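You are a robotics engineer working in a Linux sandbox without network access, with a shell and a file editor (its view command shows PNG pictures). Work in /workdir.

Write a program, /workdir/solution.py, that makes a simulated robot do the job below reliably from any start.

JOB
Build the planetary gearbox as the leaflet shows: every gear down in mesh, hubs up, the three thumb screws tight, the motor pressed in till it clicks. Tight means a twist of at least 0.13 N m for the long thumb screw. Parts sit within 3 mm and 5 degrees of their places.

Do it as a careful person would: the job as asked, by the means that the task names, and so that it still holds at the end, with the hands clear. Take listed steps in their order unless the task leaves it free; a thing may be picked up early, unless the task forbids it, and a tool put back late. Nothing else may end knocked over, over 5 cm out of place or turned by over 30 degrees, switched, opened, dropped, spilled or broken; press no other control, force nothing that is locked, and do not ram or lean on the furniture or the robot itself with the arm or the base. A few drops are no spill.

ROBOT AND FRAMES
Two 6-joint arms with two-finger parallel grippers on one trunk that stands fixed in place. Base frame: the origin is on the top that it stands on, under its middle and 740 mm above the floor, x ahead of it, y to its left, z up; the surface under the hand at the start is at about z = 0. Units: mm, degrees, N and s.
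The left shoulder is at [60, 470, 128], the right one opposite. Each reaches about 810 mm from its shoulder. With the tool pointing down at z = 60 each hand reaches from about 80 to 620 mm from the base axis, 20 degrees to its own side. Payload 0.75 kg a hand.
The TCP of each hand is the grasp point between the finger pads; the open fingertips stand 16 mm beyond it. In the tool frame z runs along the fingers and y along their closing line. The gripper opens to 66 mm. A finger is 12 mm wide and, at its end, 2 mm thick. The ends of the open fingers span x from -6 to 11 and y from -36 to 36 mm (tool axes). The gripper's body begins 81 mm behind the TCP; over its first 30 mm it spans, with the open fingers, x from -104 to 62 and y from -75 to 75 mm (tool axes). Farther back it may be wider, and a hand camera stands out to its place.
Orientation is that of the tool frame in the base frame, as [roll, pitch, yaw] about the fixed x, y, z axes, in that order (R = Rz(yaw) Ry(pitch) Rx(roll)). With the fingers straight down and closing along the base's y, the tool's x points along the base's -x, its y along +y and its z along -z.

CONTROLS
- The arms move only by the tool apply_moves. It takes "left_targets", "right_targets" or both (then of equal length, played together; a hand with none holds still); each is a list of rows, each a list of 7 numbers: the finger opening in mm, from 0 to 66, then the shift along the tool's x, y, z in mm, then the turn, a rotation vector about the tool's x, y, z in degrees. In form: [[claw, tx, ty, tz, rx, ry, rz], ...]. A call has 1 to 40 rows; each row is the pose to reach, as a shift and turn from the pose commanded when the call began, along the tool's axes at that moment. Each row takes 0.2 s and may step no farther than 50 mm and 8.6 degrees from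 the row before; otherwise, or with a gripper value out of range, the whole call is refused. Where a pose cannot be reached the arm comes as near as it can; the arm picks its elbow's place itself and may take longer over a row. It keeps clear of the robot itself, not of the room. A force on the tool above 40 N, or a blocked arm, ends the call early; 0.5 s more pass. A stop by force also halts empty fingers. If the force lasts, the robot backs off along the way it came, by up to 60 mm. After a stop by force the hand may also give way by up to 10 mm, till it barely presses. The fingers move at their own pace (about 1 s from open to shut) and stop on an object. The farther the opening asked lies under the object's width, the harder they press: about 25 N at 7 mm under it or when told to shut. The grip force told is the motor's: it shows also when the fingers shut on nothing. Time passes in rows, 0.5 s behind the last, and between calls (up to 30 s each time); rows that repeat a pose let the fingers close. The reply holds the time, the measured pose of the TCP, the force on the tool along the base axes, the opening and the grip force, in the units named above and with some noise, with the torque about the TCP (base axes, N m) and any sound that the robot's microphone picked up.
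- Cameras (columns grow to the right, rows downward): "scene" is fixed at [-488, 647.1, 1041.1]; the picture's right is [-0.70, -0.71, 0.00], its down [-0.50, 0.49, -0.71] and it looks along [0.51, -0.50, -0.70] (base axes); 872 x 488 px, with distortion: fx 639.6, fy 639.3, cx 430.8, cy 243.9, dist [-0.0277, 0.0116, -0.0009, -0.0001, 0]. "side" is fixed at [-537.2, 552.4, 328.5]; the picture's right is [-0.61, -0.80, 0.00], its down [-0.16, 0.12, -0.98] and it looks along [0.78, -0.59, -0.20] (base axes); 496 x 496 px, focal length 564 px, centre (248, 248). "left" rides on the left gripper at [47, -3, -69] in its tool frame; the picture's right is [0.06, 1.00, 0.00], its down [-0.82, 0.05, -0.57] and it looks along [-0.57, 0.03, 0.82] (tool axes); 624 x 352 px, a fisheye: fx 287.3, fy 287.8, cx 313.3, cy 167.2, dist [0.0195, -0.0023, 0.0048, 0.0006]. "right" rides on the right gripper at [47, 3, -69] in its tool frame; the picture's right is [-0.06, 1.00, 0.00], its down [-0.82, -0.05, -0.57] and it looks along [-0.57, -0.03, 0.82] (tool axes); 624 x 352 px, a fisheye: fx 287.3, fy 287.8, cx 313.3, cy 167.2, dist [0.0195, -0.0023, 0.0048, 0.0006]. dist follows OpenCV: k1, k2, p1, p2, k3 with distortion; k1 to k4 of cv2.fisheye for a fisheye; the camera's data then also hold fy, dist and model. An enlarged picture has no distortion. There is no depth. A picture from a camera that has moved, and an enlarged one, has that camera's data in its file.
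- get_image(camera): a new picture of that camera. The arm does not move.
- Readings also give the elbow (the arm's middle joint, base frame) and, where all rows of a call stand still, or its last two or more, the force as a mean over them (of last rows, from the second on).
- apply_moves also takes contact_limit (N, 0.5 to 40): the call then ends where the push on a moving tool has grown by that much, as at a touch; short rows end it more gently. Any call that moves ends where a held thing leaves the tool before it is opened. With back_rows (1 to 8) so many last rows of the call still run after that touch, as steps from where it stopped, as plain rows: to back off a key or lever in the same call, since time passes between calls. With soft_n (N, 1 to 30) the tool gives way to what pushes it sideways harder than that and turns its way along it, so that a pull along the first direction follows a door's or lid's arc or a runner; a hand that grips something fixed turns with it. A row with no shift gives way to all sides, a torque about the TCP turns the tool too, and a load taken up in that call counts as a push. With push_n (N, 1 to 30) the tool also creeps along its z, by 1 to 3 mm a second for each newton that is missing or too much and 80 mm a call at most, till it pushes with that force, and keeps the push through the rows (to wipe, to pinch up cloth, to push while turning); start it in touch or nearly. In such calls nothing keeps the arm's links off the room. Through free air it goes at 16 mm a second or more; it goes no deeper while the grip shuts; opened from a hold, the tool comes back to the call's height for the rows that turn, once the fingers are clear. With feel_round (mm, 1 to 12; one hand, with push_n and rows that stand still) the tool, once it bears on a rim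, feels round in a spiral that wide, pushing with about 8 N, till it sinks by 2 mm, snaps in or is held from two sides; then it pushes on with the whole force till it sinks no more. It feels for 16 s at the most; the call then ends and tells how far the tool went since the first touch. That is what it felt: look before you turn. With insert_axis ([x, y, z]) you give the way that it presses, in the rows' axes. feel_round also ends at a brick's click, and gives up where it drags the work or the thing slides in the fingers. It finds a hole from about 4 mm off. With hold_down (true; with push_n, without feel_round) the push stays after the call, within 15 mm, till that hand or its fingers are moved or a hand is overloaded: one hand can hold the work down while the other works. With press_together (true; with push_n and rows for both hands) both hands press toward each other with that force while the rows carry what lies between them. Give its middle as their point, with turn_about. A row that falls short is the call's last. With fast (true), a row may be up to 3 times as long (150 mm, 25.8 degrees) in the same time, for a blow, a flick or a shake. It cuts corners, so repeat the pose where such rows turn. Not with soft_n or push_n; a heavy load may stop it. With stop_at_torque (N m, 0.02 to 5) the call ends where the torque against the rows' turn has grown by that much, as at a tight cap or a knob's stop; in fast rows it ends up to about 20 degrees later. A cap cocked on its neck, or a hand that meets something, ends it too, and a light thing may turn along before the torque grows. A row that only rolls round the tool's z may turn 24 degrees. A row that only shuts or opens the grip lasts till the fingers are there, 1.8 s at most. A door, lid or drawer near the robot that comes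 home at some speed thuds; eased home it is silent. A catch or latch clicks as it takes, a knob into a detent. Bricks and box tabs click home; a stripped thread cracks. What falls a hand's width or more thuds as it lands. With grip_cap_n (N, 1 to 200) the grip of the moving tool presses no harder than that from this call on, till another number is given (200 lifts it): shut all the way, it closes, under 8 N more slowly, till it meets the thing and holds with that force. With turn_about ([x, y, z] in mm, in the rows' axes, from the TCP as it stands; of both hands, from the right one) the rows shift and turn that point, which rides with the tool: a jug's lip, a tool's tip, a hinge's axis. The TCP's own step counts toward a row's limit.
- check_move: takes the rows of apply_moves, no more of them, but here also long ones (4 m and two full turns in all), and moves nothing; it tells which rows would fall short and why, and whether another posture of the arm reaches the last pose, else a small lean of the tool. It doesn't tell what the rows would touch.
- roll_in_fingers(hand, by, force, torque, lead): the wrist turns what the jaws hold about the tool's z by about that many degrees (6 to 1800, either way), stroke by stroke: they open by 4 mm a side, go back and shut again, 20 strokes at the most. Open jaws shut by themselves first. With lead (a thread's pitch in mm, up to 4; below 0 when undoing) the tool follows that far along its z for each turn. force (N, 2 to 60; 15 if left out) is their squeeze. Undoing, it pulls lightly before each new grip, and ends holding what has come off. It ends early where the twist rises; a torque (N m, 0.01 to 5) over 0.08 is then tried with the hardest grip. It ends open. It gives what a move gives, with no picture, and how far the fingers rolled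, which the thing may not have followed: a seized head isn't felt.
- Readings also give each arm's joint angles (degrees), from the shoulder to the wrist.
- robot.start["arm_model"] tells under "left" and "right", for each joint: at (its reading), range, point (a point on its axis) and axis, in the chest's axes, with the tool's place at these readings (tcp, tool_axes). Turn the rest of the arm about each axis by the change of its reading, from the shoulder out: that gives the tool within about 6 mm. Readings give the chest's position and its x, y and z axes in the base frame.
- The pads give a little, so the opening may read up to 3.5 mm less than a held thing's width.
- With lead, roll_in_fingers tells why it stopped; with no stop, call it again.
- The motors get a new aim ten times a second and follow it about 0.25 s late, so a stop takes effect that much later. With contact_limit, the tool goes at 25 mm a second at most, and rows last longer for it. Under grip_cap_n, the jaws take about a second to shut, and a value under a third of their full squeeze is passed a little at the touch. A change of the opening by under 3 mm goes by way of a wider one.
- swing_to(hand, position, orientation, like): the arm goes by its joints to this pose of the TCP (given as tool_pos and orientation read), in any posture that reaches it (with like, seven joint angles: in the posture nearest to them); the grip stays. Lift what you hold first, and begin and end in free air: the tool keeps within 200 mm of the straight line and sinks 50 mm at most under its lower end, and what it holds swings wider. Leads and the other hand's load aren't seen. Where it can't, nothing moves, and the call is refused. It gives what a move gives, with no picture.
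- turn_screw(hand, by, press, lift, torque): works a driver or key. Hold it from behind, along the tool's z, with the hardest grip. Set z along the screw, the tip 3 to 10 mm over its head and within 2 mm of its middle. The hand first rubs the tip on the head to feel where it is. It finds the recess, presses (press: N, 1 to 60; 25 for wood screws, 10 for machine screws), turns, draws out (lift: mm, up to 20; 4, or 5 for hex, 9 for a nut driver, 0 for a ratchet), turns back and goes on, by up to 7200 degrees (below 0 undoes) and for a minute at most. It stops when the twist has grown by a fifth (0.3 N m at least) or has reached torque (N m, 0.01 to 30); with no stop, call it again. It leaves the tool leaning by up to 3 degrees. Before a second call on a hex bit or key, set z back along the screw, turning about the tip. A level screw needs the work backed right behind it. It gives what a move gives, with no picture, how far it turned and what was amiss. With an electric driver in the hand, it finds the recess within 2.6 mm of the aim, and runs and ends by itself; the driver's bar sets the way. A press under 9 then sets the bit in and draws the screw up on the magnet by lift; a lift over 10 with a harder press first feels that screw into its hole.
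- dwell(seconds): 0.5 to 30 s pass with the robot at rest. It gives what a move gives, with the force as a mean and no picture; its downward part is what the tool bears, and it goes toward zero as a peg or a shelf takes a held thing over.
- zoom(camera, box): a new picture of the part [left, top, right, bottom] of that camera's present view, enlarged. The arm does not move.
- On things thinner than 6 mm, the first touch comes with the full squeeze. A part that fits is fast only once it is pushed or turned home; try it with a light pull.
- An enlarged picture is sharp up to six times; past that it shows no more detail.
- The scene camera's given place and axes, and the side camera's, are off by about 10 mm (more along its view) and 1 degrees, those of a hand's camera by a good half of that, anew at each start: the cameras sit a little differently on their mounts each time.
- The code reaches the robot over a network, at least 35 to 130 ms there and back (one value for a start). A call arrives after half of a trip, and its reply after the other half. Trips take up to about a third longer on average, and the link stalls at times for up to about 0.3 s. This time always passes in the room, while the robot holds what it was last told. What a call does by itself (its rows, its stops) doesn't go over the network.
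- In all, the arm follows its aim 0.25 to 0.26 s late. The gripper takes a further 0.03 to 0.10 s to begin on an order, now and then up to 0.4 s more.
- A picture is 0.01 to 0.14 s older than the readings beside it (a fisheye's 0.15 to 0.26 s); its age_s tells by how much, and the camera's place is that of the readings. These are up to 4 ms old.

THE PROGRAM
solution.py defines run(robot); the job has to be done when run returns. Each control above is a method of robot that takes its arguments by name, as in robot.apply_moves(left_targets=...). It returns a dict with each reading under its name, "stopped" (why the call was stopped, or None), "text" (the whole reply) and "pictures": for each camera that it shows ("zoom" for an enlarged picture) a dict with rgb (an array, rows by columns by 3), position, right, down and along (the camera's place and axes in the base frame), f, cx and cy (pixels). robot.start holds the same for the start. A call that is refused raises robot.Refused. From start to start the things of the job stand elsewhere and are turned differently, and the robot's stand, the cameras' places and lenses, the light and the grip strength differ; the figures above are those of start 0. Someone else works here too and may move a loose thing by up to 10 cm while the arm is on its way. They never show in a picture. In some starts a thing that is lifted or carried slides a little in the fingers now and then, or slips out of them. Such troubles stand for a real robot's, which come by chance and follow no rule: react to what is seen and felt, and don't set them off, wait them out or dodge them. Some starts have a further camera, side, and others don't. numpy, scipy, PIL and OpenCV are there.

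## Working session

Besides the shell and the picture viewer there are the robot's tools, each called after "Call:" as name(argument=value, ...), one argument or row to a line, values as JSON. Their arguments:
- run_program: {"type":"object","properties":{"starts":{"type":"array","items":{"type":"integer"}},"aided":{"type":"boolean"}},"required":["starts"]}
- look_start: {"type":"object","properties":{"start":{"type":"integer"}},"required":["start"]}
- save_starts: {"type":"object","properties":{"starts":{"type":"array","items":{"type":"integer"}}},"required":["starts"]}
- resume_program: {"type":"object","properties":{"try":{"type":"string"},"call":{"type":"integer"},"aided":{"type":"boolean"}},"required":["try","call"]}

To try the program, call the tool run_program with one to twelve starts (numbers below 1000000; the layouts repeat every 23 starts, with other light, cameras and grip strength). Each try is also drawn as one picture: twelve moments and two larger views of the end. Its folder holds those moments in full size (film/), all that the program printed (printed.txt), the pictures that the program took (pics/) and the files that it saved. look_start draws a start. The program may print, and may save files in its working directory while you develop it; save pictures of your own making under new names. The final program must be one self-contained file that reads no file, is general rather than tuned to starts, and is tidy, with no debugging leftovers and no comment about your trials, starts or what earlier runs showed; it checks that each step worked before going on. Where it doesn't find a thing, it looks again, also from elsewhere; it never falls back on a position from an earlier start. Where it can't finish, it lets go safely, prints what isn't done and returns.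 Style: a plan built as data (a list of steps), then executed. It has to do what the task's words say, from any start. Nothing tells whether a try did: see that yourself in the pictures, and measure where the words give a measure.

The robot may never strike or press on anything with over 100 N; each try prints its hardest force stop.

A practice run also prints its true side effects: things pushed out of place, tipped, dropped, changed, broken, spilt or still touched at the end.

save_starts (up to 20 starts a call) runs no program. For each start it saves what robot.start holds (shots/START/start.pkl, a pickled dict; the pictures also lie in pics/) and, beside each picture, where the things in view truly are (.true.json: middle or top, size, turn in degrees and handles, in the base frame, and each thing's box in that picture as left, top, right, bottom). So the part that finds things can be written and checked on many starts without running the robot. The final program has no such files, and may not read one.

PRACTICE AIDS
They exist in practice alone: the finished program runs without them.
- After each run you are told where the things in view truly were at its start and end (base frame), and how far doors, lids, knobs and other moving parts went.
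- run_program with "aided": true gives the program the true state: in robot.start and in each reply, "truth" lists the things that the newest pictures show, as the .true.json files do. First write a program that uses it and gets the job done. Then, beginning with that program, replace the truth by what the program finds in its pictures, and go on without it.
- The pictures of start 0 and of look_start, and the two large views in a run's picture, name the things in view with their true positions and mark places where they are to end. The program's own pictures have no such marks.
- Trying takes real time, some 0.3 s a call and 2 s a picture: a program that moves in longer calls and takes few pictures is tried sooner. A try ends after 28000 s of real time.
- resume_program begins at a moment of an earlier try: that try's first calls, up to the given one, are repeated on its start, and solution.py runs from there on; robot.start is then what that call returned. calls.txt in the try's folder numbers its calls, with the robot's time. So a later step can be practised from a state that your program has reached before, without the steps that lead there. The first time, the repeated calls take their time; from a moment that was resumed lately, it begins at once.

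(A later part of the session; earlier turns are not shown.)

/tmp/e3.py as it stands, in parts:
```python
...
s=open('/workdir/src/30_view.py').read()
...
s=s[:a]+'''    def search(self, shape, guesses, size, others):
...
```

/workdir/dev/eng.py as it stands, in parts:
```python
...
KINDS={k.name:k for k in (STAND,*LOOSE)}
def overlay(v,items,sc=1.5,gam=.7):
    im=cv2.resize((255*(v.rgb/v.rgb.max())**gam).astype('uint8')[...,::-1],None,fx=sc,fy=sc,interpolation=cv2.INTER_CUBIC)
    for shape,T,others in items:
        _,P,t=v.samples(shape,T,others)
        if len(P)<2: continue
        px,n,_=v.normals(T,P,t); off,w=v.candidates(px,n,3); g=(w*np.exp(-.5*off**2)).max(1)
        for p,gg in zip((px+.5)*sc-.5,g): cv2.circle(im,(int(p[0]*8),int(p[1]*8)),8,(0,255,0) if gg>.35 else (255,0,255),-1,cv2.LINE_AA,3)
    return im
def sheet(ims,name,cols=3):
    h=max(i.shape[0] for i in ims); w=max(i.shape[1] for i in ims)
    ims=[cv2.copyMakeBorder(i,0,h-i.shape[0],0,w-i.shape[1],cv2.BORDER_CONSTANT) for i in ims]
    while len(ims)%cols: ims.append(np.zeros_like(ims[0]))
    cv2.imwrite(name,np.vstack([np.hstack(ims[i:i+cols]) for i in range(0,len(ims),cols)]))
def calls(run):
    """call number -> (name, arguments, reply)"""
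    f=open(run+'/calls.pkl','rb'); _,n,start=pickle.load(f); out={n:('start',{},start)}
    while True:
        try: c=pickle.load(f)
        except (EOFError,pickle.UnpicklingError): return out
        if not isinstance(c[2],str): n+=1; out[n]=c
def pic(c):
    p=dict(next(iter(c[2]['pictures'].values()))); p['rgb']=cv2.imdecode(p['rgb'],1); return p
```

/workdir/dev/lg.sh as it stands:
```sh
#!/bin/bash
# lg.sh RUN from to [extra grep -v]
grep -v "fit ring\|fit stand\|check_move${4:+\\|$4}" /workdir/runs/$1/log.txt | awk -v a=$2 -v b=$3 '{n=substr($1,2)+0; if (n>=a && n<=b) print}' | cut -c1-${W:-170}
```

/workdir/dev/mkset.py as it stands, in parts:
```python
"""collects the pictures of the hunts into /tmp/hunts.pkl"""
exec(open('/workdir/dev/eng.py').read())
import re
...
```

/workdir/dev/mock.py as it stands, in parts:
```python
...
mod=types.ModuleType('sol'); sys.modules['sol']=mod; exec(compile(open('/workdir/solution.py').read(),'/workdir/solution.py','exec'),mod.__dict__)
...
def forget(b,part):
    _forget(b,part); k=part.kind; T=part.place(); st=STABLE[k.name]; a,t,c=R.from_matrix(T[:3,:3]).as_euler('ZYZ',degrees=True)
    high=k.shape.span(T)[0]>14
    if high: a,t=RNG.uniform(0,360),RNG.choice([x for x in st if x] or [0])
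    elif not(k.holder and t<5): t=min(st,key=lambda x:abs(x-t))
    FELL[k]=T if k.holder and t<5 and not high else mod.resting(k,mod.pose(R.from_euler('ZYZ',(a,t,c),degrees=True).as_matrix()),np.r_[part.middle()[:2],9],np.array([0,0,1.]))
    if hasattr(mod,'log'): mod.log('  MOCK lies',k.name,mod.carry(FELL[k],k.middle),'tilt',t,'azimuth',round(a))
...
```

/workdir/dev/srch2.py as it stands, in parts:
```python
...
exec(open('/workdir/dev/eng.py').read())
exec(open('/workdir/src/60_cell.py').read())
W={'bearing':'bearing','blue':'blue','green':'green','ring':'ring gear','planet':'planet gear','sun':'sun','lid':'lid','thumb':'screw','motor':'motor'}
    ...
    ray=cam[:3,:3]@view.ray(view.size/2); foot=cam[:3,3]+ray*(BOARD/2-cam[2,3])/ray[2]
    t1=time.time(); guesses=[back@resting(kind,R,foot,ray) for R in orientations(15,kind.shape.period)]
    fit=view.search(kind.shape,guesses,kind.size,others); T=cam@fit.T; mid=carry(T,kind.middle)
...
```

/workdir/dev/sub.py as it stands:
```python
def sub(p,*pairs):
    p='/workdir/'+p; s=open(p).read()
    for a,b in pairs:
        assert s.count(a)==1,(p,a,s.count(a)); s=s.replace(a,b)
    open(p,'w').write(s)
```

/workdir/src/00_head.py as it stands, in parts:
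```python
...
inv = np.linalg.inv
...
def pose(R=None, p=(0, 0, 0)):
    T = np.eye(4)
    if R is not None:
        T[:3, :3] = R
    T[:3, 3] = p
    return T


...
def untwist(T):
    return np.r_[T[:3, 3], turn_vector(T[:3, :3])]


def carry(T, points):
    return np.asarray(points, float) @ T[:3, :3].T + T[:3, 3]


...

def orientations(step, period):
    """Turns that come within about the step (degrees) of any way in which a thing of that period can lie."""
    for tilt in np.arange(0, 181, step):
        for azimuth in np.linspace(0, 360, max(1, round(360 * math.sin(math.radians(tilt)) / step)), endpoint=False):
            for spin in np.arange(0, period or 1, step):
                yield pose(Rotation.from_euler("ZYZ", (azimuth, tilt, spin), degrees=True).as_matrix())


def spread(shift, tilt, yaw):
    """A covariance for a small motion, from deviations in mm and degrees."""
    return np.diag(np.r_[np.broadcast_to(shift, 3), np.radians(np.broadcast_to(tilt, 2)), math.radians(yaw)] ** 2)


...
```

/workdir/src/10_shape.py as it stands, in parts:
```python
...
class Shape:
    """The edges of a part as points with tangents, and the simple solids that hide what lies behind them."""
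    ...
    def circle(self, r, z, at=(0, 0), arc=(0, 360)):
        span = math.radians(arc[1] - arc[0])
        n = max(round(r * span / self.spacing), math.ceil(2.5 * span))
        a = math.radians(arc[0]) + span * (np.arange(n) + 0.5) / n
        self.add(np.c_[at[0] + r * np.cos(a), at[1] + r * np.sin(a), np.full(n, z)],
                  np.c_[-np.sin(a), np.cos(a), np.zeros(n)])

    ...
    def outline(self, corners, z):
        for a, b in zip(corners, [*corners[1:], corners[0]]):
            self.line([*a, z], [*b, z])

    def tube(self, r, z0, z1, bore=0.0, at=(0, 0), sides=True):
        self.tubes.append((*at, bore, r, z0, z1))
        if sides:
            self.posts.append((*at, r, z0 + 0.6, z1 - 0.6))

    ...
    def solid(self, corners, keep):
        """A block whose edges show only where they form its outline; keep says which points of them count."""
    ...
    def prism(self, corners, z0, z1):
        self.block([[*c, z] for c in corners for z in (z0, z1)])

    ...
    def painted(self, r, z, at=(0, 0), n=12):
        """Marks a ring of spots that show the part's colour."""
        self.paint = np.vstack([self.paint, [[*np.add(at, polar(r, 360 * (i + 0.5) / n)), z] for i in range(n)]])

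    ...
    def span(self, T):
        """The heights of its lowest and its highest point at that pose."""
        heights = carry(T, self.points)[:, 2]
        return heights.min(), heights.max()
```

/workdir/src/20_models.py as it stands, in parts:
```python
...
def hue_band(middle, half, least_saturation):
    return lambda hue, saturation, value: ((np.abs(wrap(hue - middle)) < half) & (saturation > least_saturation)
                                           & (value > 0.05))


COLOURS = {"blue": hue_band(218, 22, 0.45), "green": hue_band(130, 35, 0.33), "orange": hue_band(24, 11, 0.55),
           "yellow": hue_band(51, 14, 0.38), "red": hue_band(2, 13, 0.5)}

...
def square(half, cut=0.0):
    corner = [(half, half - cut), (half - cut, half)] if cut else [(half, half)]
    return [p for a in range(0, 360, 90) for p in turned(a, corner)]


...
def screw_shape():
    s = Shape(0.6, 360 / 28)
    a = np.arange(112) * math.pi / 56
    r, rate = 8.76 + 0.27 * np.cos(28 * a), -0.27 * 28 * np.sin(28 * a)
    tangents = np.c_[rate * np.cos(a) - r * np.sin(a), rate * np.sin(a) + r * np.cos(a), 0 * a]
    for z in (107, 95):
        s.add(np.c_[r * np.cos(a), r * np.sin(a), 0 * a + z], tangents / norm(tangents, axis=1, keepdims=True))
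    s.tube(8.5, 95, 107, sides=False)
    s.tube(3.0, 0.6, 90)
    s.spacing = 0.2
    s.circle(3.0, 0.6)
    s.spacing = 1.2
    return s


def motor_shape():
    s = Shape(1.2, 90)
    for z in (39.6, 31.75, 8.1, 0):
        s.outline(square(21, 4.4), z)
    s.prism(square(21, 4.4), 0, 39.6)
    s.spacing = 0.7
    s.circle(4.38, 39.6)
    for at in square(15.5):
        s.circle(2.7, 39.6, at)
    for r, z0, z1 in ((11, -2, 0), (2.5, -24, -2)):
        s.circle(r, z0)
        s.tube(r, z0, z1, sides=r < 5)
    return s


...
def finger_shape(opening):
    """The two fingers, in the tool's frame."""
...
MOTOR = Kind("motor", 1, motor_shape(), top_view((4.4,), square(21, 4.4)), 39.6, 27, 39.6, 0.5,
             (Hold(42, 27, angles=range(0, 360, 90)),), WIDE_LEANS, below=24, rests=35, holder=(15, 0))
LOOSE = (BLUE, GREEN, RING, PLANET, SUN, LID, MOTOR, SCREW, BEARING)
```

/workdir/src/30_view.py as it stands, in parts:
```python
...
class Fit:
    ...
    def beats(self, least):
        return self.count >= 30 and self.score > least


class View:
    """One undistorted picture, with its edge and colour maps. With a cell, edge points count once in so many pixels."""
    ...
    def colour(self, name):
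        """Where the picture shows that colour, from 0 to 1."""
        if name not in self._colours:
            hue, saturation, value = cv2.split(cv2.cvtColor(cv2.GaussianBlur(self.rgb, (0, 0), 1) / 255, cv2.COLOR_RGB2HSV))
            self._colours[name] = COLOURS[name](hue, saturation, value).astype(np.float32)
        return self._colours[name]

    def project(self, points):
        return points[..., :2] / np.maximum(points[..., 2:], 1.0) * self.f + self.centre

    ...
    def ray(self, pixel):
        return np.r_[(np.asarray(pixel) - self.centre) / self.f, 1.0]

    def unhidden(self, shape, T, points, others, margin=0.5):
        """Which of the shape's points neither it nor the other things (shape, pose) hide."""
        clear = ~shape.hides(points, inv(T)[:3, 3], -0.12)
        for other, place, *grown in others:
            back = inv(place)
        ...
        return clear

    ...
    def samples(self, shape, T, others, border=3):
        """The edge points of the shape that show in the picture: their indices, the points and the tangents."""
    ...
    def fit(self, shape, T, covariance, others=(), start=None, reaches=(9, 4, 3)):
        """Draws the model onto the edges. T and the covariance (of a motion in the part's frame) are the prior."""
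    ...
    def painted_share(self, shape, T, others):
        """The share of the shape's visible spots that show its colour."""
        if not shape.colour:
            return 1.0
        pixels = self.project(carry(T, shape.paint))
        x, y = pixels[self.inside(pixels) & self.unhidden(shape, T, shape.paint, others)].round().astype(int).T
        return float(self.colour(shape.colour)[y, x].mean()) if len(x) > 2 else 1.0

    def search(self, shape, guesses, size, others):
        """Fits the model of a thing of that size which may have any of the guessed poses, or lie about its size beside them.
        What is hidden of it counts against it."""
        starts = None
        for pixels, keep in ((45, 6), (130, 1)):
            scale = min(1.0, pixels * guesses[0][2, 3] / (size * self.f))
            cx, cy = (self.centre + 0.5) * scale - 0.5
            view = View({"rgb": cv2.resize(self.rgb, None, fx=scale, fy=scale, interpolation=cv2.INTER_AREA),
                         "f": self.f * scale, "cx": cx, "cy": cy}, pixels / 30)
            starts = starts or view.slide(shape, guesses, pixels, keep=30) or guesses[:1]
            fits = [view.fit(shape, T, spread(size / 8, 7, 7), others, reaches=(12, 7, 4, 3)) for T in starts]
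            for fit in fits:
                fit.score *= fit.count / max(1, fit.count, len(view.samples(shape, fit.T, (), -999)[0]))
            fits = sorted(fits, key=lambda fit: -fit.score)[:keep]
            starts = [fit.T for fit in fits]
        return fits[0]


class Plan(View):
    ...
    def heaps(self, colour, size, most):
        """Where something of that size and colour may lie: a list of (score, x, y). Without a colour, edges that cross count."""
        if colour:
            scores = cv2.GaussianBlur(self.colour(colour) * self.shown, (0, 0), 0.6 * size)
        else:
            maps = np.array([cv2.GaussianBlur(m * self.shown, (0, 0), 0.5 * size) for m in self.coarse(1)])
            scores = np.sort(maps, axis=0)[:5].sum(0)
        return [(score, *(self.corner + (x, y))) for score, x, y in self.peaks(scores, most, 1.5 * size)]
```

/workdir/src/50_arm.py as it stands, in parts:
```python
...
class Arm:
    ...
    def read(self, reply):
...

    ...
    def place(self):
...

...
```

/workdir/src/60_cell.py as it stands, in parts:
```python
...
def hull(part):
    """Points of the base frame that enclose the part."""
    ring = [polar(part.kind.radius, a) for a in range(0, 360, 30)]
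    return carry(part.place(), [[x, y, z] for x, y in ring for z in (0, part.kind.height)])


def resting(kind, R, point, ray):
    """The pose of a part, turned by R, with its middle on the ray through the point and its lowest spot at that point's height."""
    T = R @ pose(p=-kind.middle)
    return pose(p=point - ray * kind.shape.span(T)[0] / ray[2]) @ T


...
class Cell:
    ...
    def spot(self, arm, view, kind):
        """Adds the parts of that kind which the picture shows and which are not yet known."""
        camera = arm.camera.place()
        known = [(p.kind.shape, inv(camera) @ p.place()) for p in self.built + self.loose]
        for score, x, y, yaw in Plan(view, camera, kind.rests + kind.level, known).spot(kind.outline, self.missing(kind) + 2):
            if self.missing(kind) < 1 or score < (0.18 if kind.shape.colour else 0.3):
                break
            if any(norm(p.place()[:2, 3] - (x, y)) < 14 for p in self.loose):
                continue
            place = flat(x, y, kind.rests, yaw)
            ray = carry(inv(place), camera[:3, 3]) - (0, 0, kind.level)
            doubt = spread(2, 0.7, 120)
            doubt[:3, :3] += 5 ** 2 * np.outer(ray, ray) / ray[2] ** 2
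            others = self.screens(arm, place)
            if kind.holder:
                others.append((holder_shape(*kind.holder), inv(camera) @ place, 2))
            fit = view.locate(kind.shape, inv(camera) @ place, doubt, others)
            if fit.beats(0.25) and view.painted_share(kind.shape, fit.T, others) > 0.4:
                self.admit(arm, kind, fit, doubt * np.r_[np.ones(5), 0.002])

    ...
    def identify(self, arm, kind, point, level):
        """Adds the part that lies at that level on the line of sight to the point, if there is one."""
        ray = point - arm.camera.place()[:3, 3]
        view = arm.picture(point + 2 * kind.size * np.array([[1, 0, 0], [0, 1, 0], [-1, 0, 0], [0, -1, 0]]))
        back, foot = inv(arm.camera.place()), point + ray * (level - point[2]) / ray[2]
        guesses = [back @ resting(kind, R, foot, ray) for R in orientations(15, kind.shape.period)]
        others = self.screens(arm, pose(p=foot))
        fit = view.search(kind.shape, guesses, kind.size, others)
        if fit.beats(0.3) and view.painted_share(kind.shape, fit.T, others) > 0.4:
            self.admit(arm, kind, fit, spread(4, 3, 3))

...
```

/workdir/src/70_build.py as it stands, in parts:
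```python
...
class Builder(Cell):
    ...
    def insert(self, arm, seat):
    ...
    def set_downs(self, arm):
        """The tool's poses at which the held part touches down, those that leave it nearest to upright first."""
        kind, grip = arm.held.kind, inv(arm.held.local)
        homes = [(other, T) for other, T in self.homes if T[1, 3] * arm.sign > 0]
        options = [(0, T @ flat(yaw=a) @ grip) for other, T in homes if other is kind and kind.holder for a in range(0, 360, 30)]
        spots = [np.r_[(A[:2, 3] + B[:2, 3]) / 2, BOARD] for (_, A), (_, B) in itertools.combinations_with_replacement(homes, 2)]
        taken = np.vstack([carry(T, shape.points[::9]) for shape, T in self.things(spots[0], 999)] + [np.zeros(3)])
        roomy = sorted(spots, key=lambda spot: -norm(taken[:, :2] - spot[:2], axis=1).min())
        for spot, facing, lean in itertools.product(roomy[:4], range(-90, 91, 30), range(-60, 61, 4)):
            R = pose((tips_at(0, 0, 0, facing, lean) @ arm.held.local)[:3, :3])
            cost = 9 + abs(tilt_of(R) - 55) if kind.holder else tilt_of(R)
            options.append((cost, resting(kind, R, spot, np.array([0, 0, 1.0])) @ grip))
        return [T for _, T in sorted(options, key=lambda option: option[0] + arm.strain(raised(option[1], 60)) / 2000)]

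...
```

View /workdir/view/m1.png

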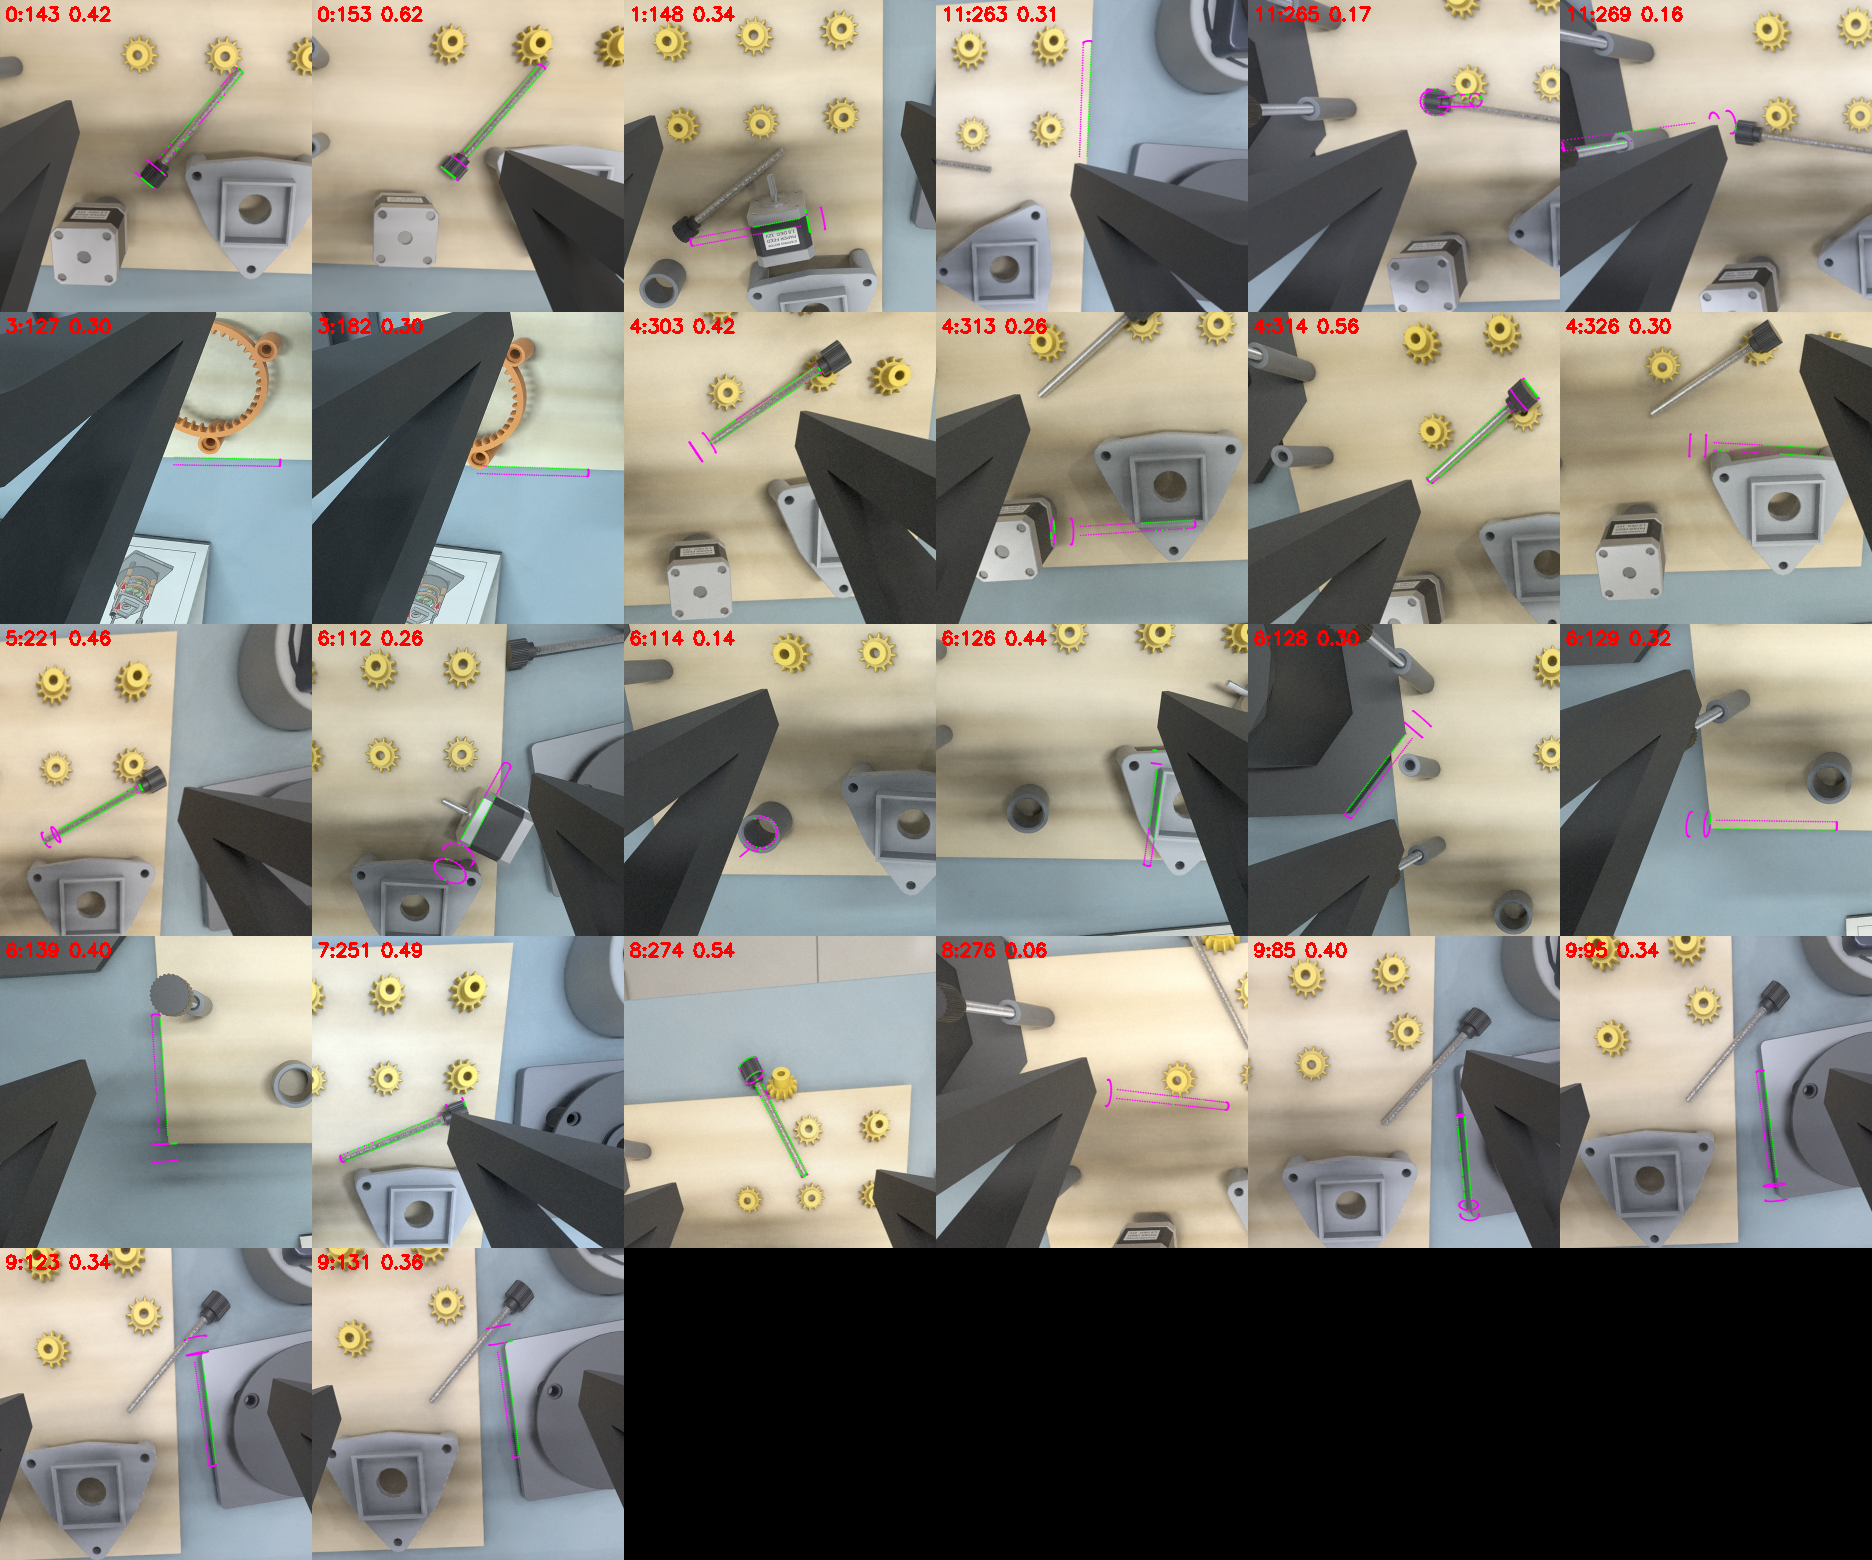

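```bash
cd /workdir && cp src/20_models.py /tmp/20_old.py && python3 - <<'E'
import sys; sys.path.insert(0,'/workdir/dev')
from sub import sub
sub('src/20_models.py',
('''"red": hue_band(2, 13, 0.5)}''','''"red": hue_band(2, 13, 0.5),
           "dark": lambda hue, saturation, value: (value < 0.33) & (saturation < 0.4)}'''),
('s = Shape(0.6, 360 / 28)','s = Shape(0.6, 360 / 28, "dark")'),
('''    s.tube(8.5, 95, 107, sides=False)
    s.tube(3.0, 0.6, 90)
''','''    s.tube(8.5, 95, 107, sides=False)
    s.posts.append((0, 0, 9.0, 96, 106))
    s.painted(8.6, 101, n=24)
    s.tube(3.0, 0.6, 90)
'''),
('''    s = Shape(1.2, 90)
    for z in (39.6, 31.75, 8.1, 0):
        s.outline(square(21, 4.4), z)
    s.prism(square(21, 4.4), 0, 39.6)
''','''    s = Shape(1.2, 90, "dark")
    for z in (39.6, 31.75, 8.1, 0):
        s.outline(square(21, 4.4), z)
    s.solid([[*corner, z] for corner in square(21, 4.4) for z in (0, 39.6)], lambda p: 0.1 < p[2] < 39.5)
    s.paint = np.array([[*corner, z] for corner in square(21.1, 5.5) for z in (11, 20, 29)])
'''))
sub('src/30_view.py',
('''                fit.score *= fit.count / max(1, fit.count, len(view.samples(shape, fit.T, (), -999)[0]))
''','''                shown = fit.count / max(1, fit.count, len(view.samples(shape, fit.T, (), -999)[0]))
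                fit.score *= shown * min(1.0, 0.3 + view.painted_share(shape, fit.T, ()))
'''),
('''            scores = cv2.GaussianBlur(self.colour(colour) * self.shown, (0, 0), 0.6 * size)
''','''            scores = np.subtract(*(cv2.GaussianBlur(self.colour(colour) * self.shown, (0, 0), k * size) for k in (0.7, 1.7)))
'''),
('''        return float(self.colour(shape.colour)[y, x].mean()) if len(x) > 2 else 1.0''',
 '''        return float(self.colour(shape.colour)[y, x].mean()) if len(x) > 2 else 0.5'''))
sub('src/60_cell.py',
('''def resting(kind, R, point, ray):
    """The pose of a part, turned by R, with its middle on the ray through the point and its lowest spot at that point's height."""
    T = R @ pose(p=-kind.middle)
    return pose(p=point - ray * kind.shape.span(T)[0] / ray[2]) @ T
''','''def resting(shape, R, about, point, ray):
    """The pose of a shape, turned by R about a spot that stays on the ray through the point, and resting at that point's height."""
    T = R @ pose(p=-about)
    return pose(p=point - ray * shape.span(T)[0] / ray[2]) @ T
'''),
('score < (0.18 if kind.shape.colour else 0.3)','score < (0.18 if kind.outline.colour else 0.3)'),
('''            if fit.beats(0.25) and view.painted_share(kind.shape, fit.T, others) > 0.4:''',
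 '''            if fit.beats(0.25) and (not kind.outline.colour or view.painted_share(kind.shape, fit.T, others) > 0.4):'''),
('''        guesses = [back @ resting(kind, R, foot, ray) for R in orientations(15, kind.shape.period)]
''','''        about = kind.shape.paint.mean(0) if kind.shape.colour else kind.middle
        guesses = [back @ resting(kind.shape, R, about, foot, ray) for R in orientations(kind.shape.period)]
'''))
sub('src/00_head.py',
('''def orientations(step, period):
    """Turns that come within about the step (degrees) of any way in which a thing of that period can lie."""
''','''def orientations(period):
    """Turns that come near to any way in which a thing of that period can lie."""
    step = 15 if period > 20 else 7.5
'''),
('np.arange(0, period or 1, step)','np.arange(0, period if period > 20 else 1, step)'))
sub('src/70_build.py',('resting(kind, R, spot, np.array([0, 0, 1.0]))','resting(kind.shape, R, kind.middle, spot, np.array([0, 0, 1.0]))'))
sub('dev/mock.py',("mod.resting(k,mod.pose(R.from_euler('ZYZ',(a,t,c),degrees=True).as_matrix()),","mod.resting(k.shape,mod.pose(R.from_euler('ZYZ',(a,t,c),degrees=True).as_matrix()),k.middle,"))
E
cat > dev/refit.py <<'E'
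"""refit.py OLDMODELS kind RUN...: saved fits with the old and the new model"""
exec(open('/workdir/dev/eng.py').read())
old={}; exec(''.join(open(f).read() for f in ('src/00_head.py','src/10_shape.py',sys.argv[1])),old); OK={k.name:k for k in old['LOOSE']}
rows=[]
for run in sys.argv[3:]:
    C=calls(run)
    for v in pickle.load(open(run+'/views.pkl','rb')):
        for f in v['fits']:
            if f['kind'].startswith(sys.argv[2]) and f['seen']:
                view=View(pic(C[v['call']])); others=[(finger_shape(round(v['width'])),*f['others'][0][1:])]+[(KINDS[o[0]].shape,*o[1:]) for o in f['others'][1:] if o[0] in KINDS]
                a,b=[view.fit(K[f['kind']].shape,f['T'],spread(1,1,2),others) for K in (OK,KINDS)]; d=untwist(inv(a.T)@b.T)
                top=carry(inv(a.T)@b.T,(0,0,KINDS[f['kind']].height))-(0,0,KINDS[f['kind']].height)
                rows.append((f['held']+2*f['built'],a.score,b.score,*d[:3],*top,view.painted_share(KINDS[f['kind']].shape,b.T,others)))
r=np.array(rows)
for g,name in enumerate(('loose','held','built')):
    x=r[r[:,0]==g]
    if len(x): print(name,len(x),'score old',x[:,1].min().round(2),x[:,1].mean().round(2),'new',x[:,2].min().round(2),x[:,2].mean().round(2),'foot',x[:,3:6].mean(0),x[:,3:6].std(0),'top',x[:,6:9].mean(0),x[:,6:9].std(0),'paint',np.percentile(x[:,9],(0,20,50)))
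E
python3 dev/refit.py /tmp/20_old.py thumb runs/026_start32 runs/024_start2[0-3] & python3 dev/refit.py /tmp/20_old.py motor runs/026_start32 runs/024_start2[0-7]; wait
```

```text
loose 34 score old 0.34 0.58 new 0.3 0.55 foot [ 0.    0.02 -0.01] [0.02 0.07 0.04] top [ 0.   -0.   -0.01] [0.01 0.02 0.04] paint [0.   0.   0.33]
held 27 score old 0.53 0.62 new 0.48 0.57 foot [ 0.01  0.02 -0.  ] [0.03 0.02 0.01] top [ 0.  0. -0.] [0.01 0.   0.01] paint [0.   0.17 0.5 ]
built 18 score old 0.57 0.66 new 0.53 0.61 foot [ 0.07 -0.   -0.02] [0.1  0.17 0.03] top [ 0.01 -0.   -0.02] [0.01 0.01 0.03] paint [0.   0.33 0.67]
loose 45 score old 0.27 0.39 new 0.29 0.41 foot [-0.04  0.04  0.03] [0.12 0.15 0.05] top [-0.    0.01  0.03] [0.02 0.02 0.05] paint [0. 1. 1.]
held 45 score old 0.42 0.59 new 0.42 0.59 foot [-0. -0. -0.] [0. 0. 0.] top [-0. -0. -0.] [0. 0. 0.] paint [0.62 1.   1.  ]
built 120 score old 0.33 0.52 new 0.37 0.53 foot [-0.02  0.02  0.02] [0.09 0.1  0.03] top [-0.    0.    0.02] [0.02 0.01 0.03] paint [0.71 1.   1.  ]
```

```bash
cd /workdir && cat > dev/one.py <<'E'
"""one.py PREFIX start:call ...: refits the first fit of these pictures with the present model; raw and overlaid"""
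exec(open('/workdir/dev/eng.py').read())
top=[];bot=[]
for a in sys.argv[2:]:
    s,n=a.split(':'); n=int(n); run=f'runs/{sys.argv[1]}_start{s}'; C=calls(run); v={v['call']:v for v in pickle.load(open(run+'/views.pkl','rb'))}[n]; f=v['fits'][0]; k=KINDS[f['kind']]
    view=View(pic(C[n])); others=[(finger_shape(round(v['width'])),*f['others'][0][1:])]+[(KINDS[o[0]].shape,*o[1:]) for o in f['others'][1:] if o[0] in KINDS]
    fit=view.fit(k.shape,f['T'],spread(2,2,3),others); print(a,k.name,'%.2f n%d paint %.2f'%(fit.score,fit.count,view.painted_share(k.shape,fit.T,others)))
    top.append(overlay(view,[],sc=1)); im=overlay(view,[(k.shape,fit.T,others)],sc=1)
    if len(k.shape.paint):
        for p in view.project(carry(fit.T,k.shape.paint))[view.unhidden(k.shape,fit.T,k.shape.paint,others)]:
            cv2.circle(im,tuple(p.astype(int)),3,(0,255,255),1)
    bot.append(im)
sheet(top+bot,'view/m1.png',len(top))
E
dev/lg.sh 027_start3 296 306 "arrive\|TRUTH" | cut -c1-120 | head -12; python3 dev/one.py 027 0:281 3:301 3:307
```

```text
[296 550s]       fit motor: 0.59 n353 paint 1.0 d [-4.94 -0.13  0.46] [ 0.07 -0.36 -1.34] chi 1.3 f1634 0.4s
[296 550s]   admit motor missing 0 [  98.23 -186.27   32.17] yaw 172.2 tilt [ 0.47 88.44] tilt 88 span [11.1 54.3]
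[296 550s]       heaps (None, np.float64(14.440623255247678), 5) [[0.63, 39.1, -194.51], [0.57, 334.1, -79.51], [0.55, 3
[297 550s]       search: 0.23 n126 paint 1.0 2.6s
[298 550s]       search: 0.52 n344 paint 1.0 1.0s
[299 550s]       fit bearing: 0.55 n343 paint 1.0 d [ 2.37 -0.49 -0.02] [-0.07 -0.05 -0.  ] chi 0.6 f1630 0.2s
[299 550s]   admit bearing missing 0 [ 232.71 -177.48   11.86] yaw -42.7 tilt [ 6.38 66.62] tilt 67 span [-0.8 27.7]
[301 550s]   choose_grip w 42 lean in part 40 take [  70.64 -182.34   30.68] facing -8 lean 48 put facing 0.600603696434
[302 573s]   travel right to [  70.64 -182.34   76.32] yaw -8 miss [-1.85  0.69 -0.22]
[303 573s]       fit motor: 0.71 n345 paint 1.0 d [ 0.27 -2.02 -0.92] [-0.21  1.04 -0.57] chi 2.6 f629 0.4s
[303 573s]   resight [  99.12 -184.73   31.54] yaw 171.9 tilt [-0.21 89.11]
[306 578s]       fit motor: 0.71 n342 paint 1.0 d [-0.21  0.06 -0.11] [-0.04  0.27  0.01] chi 0.7 f658 0.3s
0:281 motor 0.62 n450 paint 1.00Traceback (most recent call last):
  File "/workdir/dev/one.py", line 5, in <module>
    s,n=a.split(':'); n=int(n); run=f'runs/{sys.argv[1]}_start{s}'; C=calls(run); v={v['call']:v for v in pickle.load(open(run+'/views.pkl','rb'))}[n]; f=v['fits'][0]; k=KINDS[f['kind']]
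                                                                                    ~~~~~~~~~~~~~~~~~~~~~~~~~~~~~~~~~~~~~~~~~~~~~~~~~~~~~~~~~~~~~~~^^^
KeyError: 301
```

```bash
cd /workdir && python3 dev/one.py 027 0:281 3:306 10:279
```

```text
0:281 motor 0.62 n450 paint 1.00
3:306 motor 0.66 n409 paint 0.83
10:279 motor 0.48 n575 paint 0.92
```

View /workdir/view/m1.png

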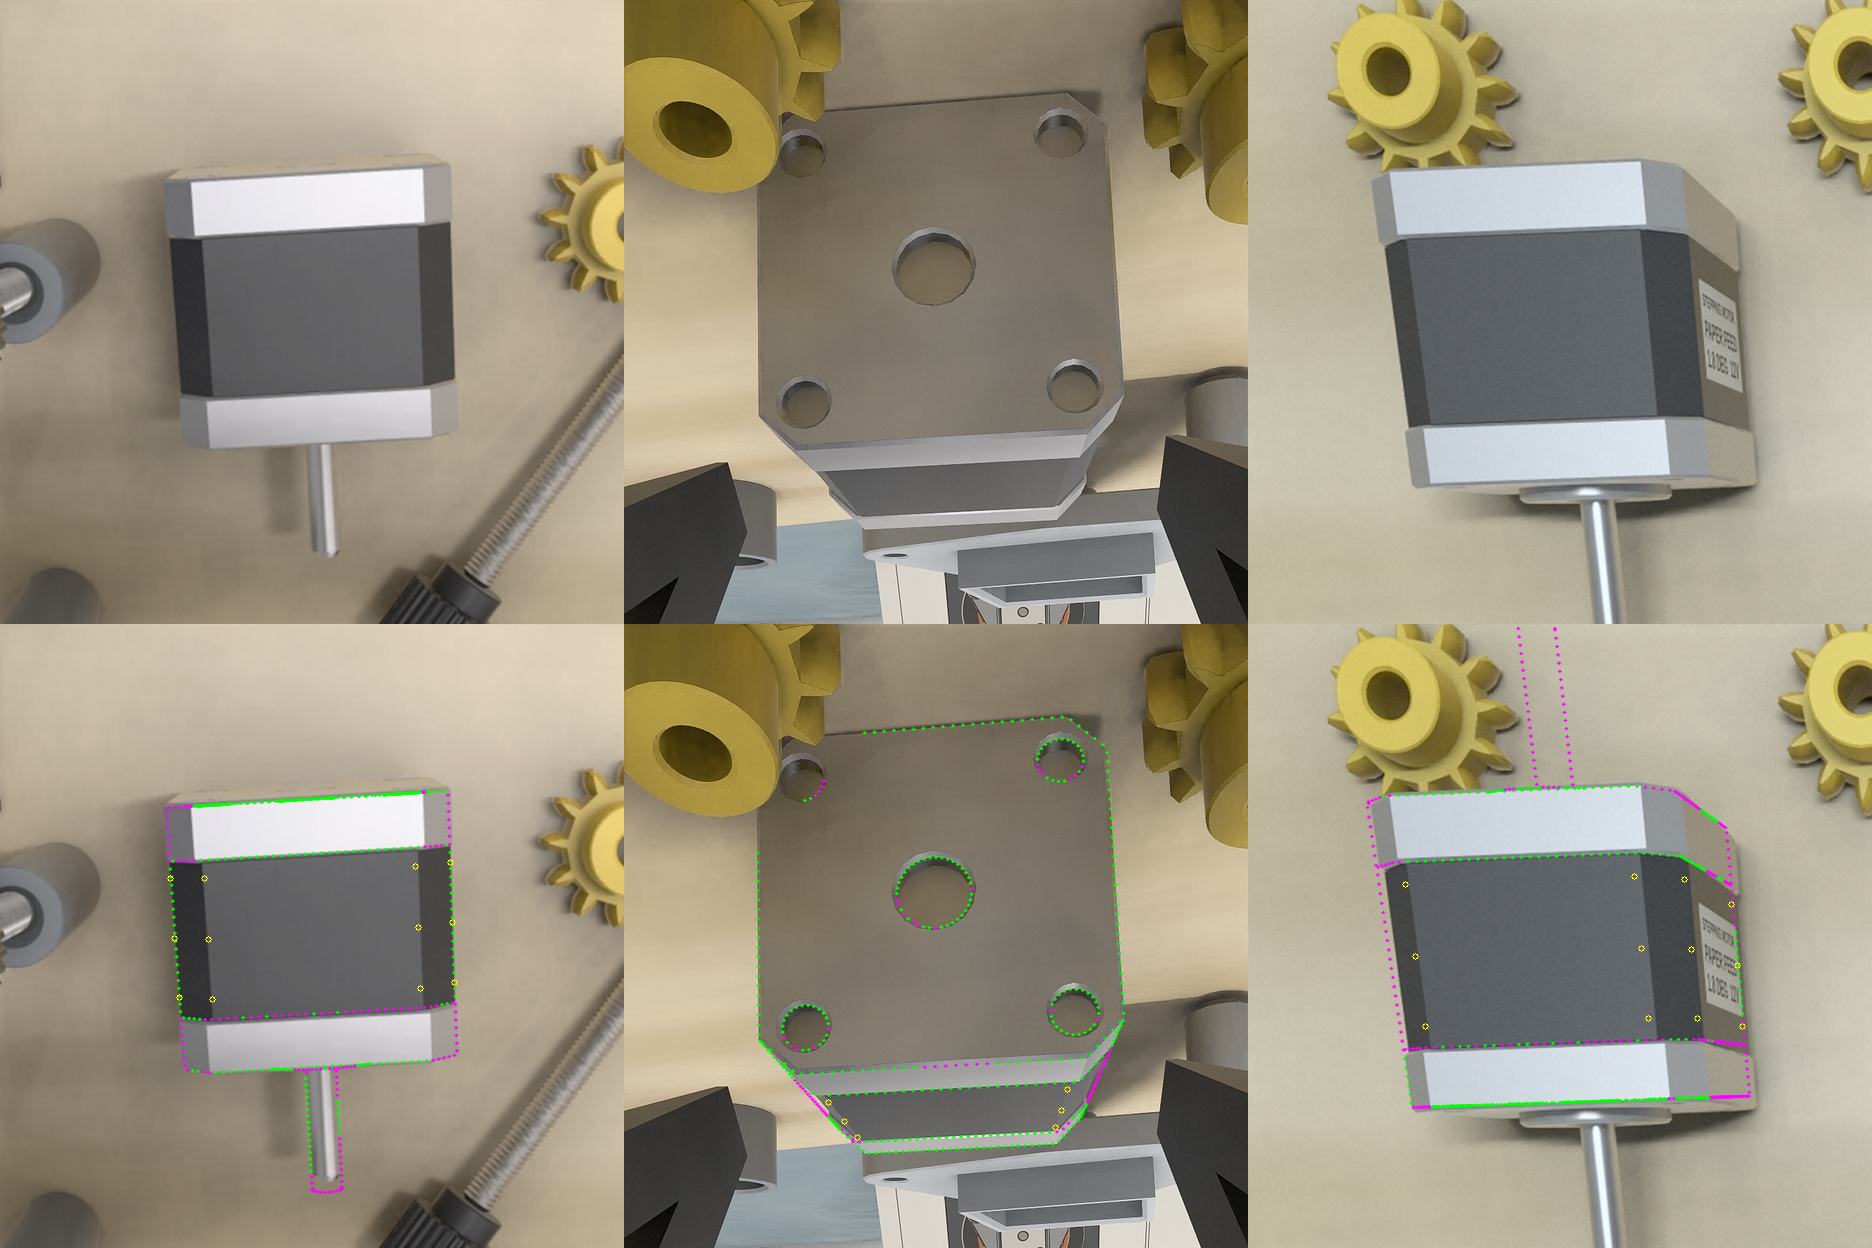

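```bash
cd /workdir && python3 - <<'E'
import sys; sys.path.insert(0,'/workdir/dev')
from sub import sub
sub('src/20_models.py',
('(value < 0.33) & (saturation < 0.4)','(value < 0.42) & (saturation < 0.4)'),
('''    s.solid([[*corner, z] for corner in square(21, 4.4) for z in (0, 39.6)], lambda p: 0.1 < p[2] < 39.5)
    s.paint = np.array([[*corner, z] for corner in square(21.1, 5.5) for z in (11, 20, 29)])
''','''    for half, cut, z0, z1 in ((21, 4.4, 0, 8.1), (20.8, 5.5, 8.1, 31.75), (21, 4.4, 31.75, 39.6)):
        s.solid([[*corner, z] for corner in square(half, cut) for z in (z0, z1)], lambda p: z0 + 0.1 < p[2] < z1 - 0.1)
    s.paint = np.array([[*corner, z] for corner in square(20.9, 7) for z in (12, 20, 28)])
'''),
('(2.5, -24, -2)','(2.5, -22.5, -2)'),('below=24','below=22.5'))
sub('src/60_cell.py',
('''    return carry(part.place(), [[x, y, z] for x, y in ring for z in (0, part.kind.height)])''',
'''    return carry(part.place(), [[0, 0, -part.kind.below], *([x, y, z] for x, y in ring for z in (0, part.kind.height))])'''))
sub('dev/srch2.py',("guesses=[back@resting(kind,R,foot,ray) for R in orientations(15,kind.shape.period)]","guesses=[back@resting(kind.shape,R,kind.middle,foot,ray) for R in orientations(kind.shape.period)]"))
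E
python3 dev/refit.py /tmp/20_old.py motor runs/026_start32 runs/024_start2[0-7] & IMG=view/m2.png python3 dev/srch2.py thumb | awk '{printf "%s %s t%s l%s d%s off%s; ",$1,$2,$5,$7,$11,$15}'; wait; echo; python3 dev/srch2.py motor | awk '{printf "%s %s t%s l%s %s; ",$1,$2,$5,$7,$8}'
```

```text
loose 34 score old 0.34 0.58 new 0.3 0.56 foot [-0.03  0.01  0.06] [0.06 0.05 0.2 ] top [-0.02 -0.01  0.06] [0.07 0.05 0.2 ] paint [0.  0.5 1. ]
held 27 score old 0.53 0.62 new 0.5 0.6 foot [-0.03  0.03  0.02] [0.04 0.03 0.02] top [-0.01  0.    0.02] [0.01 0.01 0.02] paint [0.83 1.   1.  ]
built 18 score old 0.57 0.66 new 0.54 0.65 foot [-0.03 -0.04  0.01] [0.09 0.15 0.02] top [-0.    0.    0.01] [0.01 0.   0.02] paint [1. 1. 1.]
0:143 0.37 t55 l4 d24 off42; 0:153 0.57 t79 l-6 d9 off35; 1:148 0.26 t147 l7 d59 off50; 11:263 0.30 t82 l-8 d135 off136; 11:265 0.10 t65 l2 d53 off86; 11:269 0.13 t153 l12 d59 off78; 3:127 0.02 t87 l2 d485 off478; 3:182 0.03 t82 l12 d491 off493; 4:303 0.18 t175 l1 d82 off55; 4:313 0.25 t66 l17 d125 off88; 4:314 0.35 t100 l-5 d22 off67; 4:326 0.26 t73 l-2 d77 off78; 5:221 0.44 t78 l-29 d32 off52; 6:112 0.26 t153 l15 d157 off126; 6:114 0.16 t34 l20 d90 off74; 6:126 0.30 t115 l-62 d205 off120; 6:128 0.23 t111 l9 d89 off61; 6:129 0.00 t107 l10 d116 off71; 6:139 0.37 t74 l6 d77 off77; 7:251 0.45 t84 l4 d6 off70; 8:274 0.56 t91 l3 d3 off28; 8:276 0.06 t66 l5 d90 off24; 9:85 0.35 t116 l-69 d91 off26; 9:95 0.28 t101 l-23 d71 off37; 9:123 0.28 t92 l-19 d69 off39; 9:131 0.28 t77 l16 d74 off44; 
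0:255 0.57 t85 l8 2.6s; 0:280 0.60 t93 l4 2.5s; 1:85 0.55 t89 l9 2.6s; 1:87 0.16 t154 l-15 2.5s; 10:263 0.37 t159 l15 2.7s; 10:274 0.47 t155 l10 2.6s; 10:276 0.34 t87 l26 2.7s; 10:278 0.63 t90 l11 2.8s; 10:306 0.39 t100 l23 2.7s; 2:114 0.60 t89 l9 2.8s; 2:143 0.57 t1 l9 2.8s; 2:189 0.38 t0 l11 2.7s; 3:295 0.59 t89 l8 2.7s; 3:340 0.06 t126 l12 2.7s; 3:342 0.06 t116 l5 2.9s; 3:344 0.18 t153 l-4 2.7s; 4:177 0.50 t0 l11 2.8s; 6:85 0.41 t83 l-2 2.7s; 6:87 0.40 t103 l-7 2.6s; 7:283 0.15 t156 l5 2.8s; 9:151 0.57 t89 l12 2.7s; 9:153 0.20 t25 l15 2.8s; 9:163 0.22 t94 l13 2.8s; 9:171 0.41 t155 l14 2.8s; 9:173 0.24 t85 l13 2.8s; 9:181 0.42 t165 l8 2.8s; 9:183 0.24 t86 l14 2.8s; 9:191 0.44 t167 l7 2.8s; 9:193 0.21 t90 l10 2.8s; 9:201 0.42 t163 l8 2.8s; 9:203 0.22 t86 l0 2.8s; 9:240 0.12 t54 l-10 2.7s; 
```

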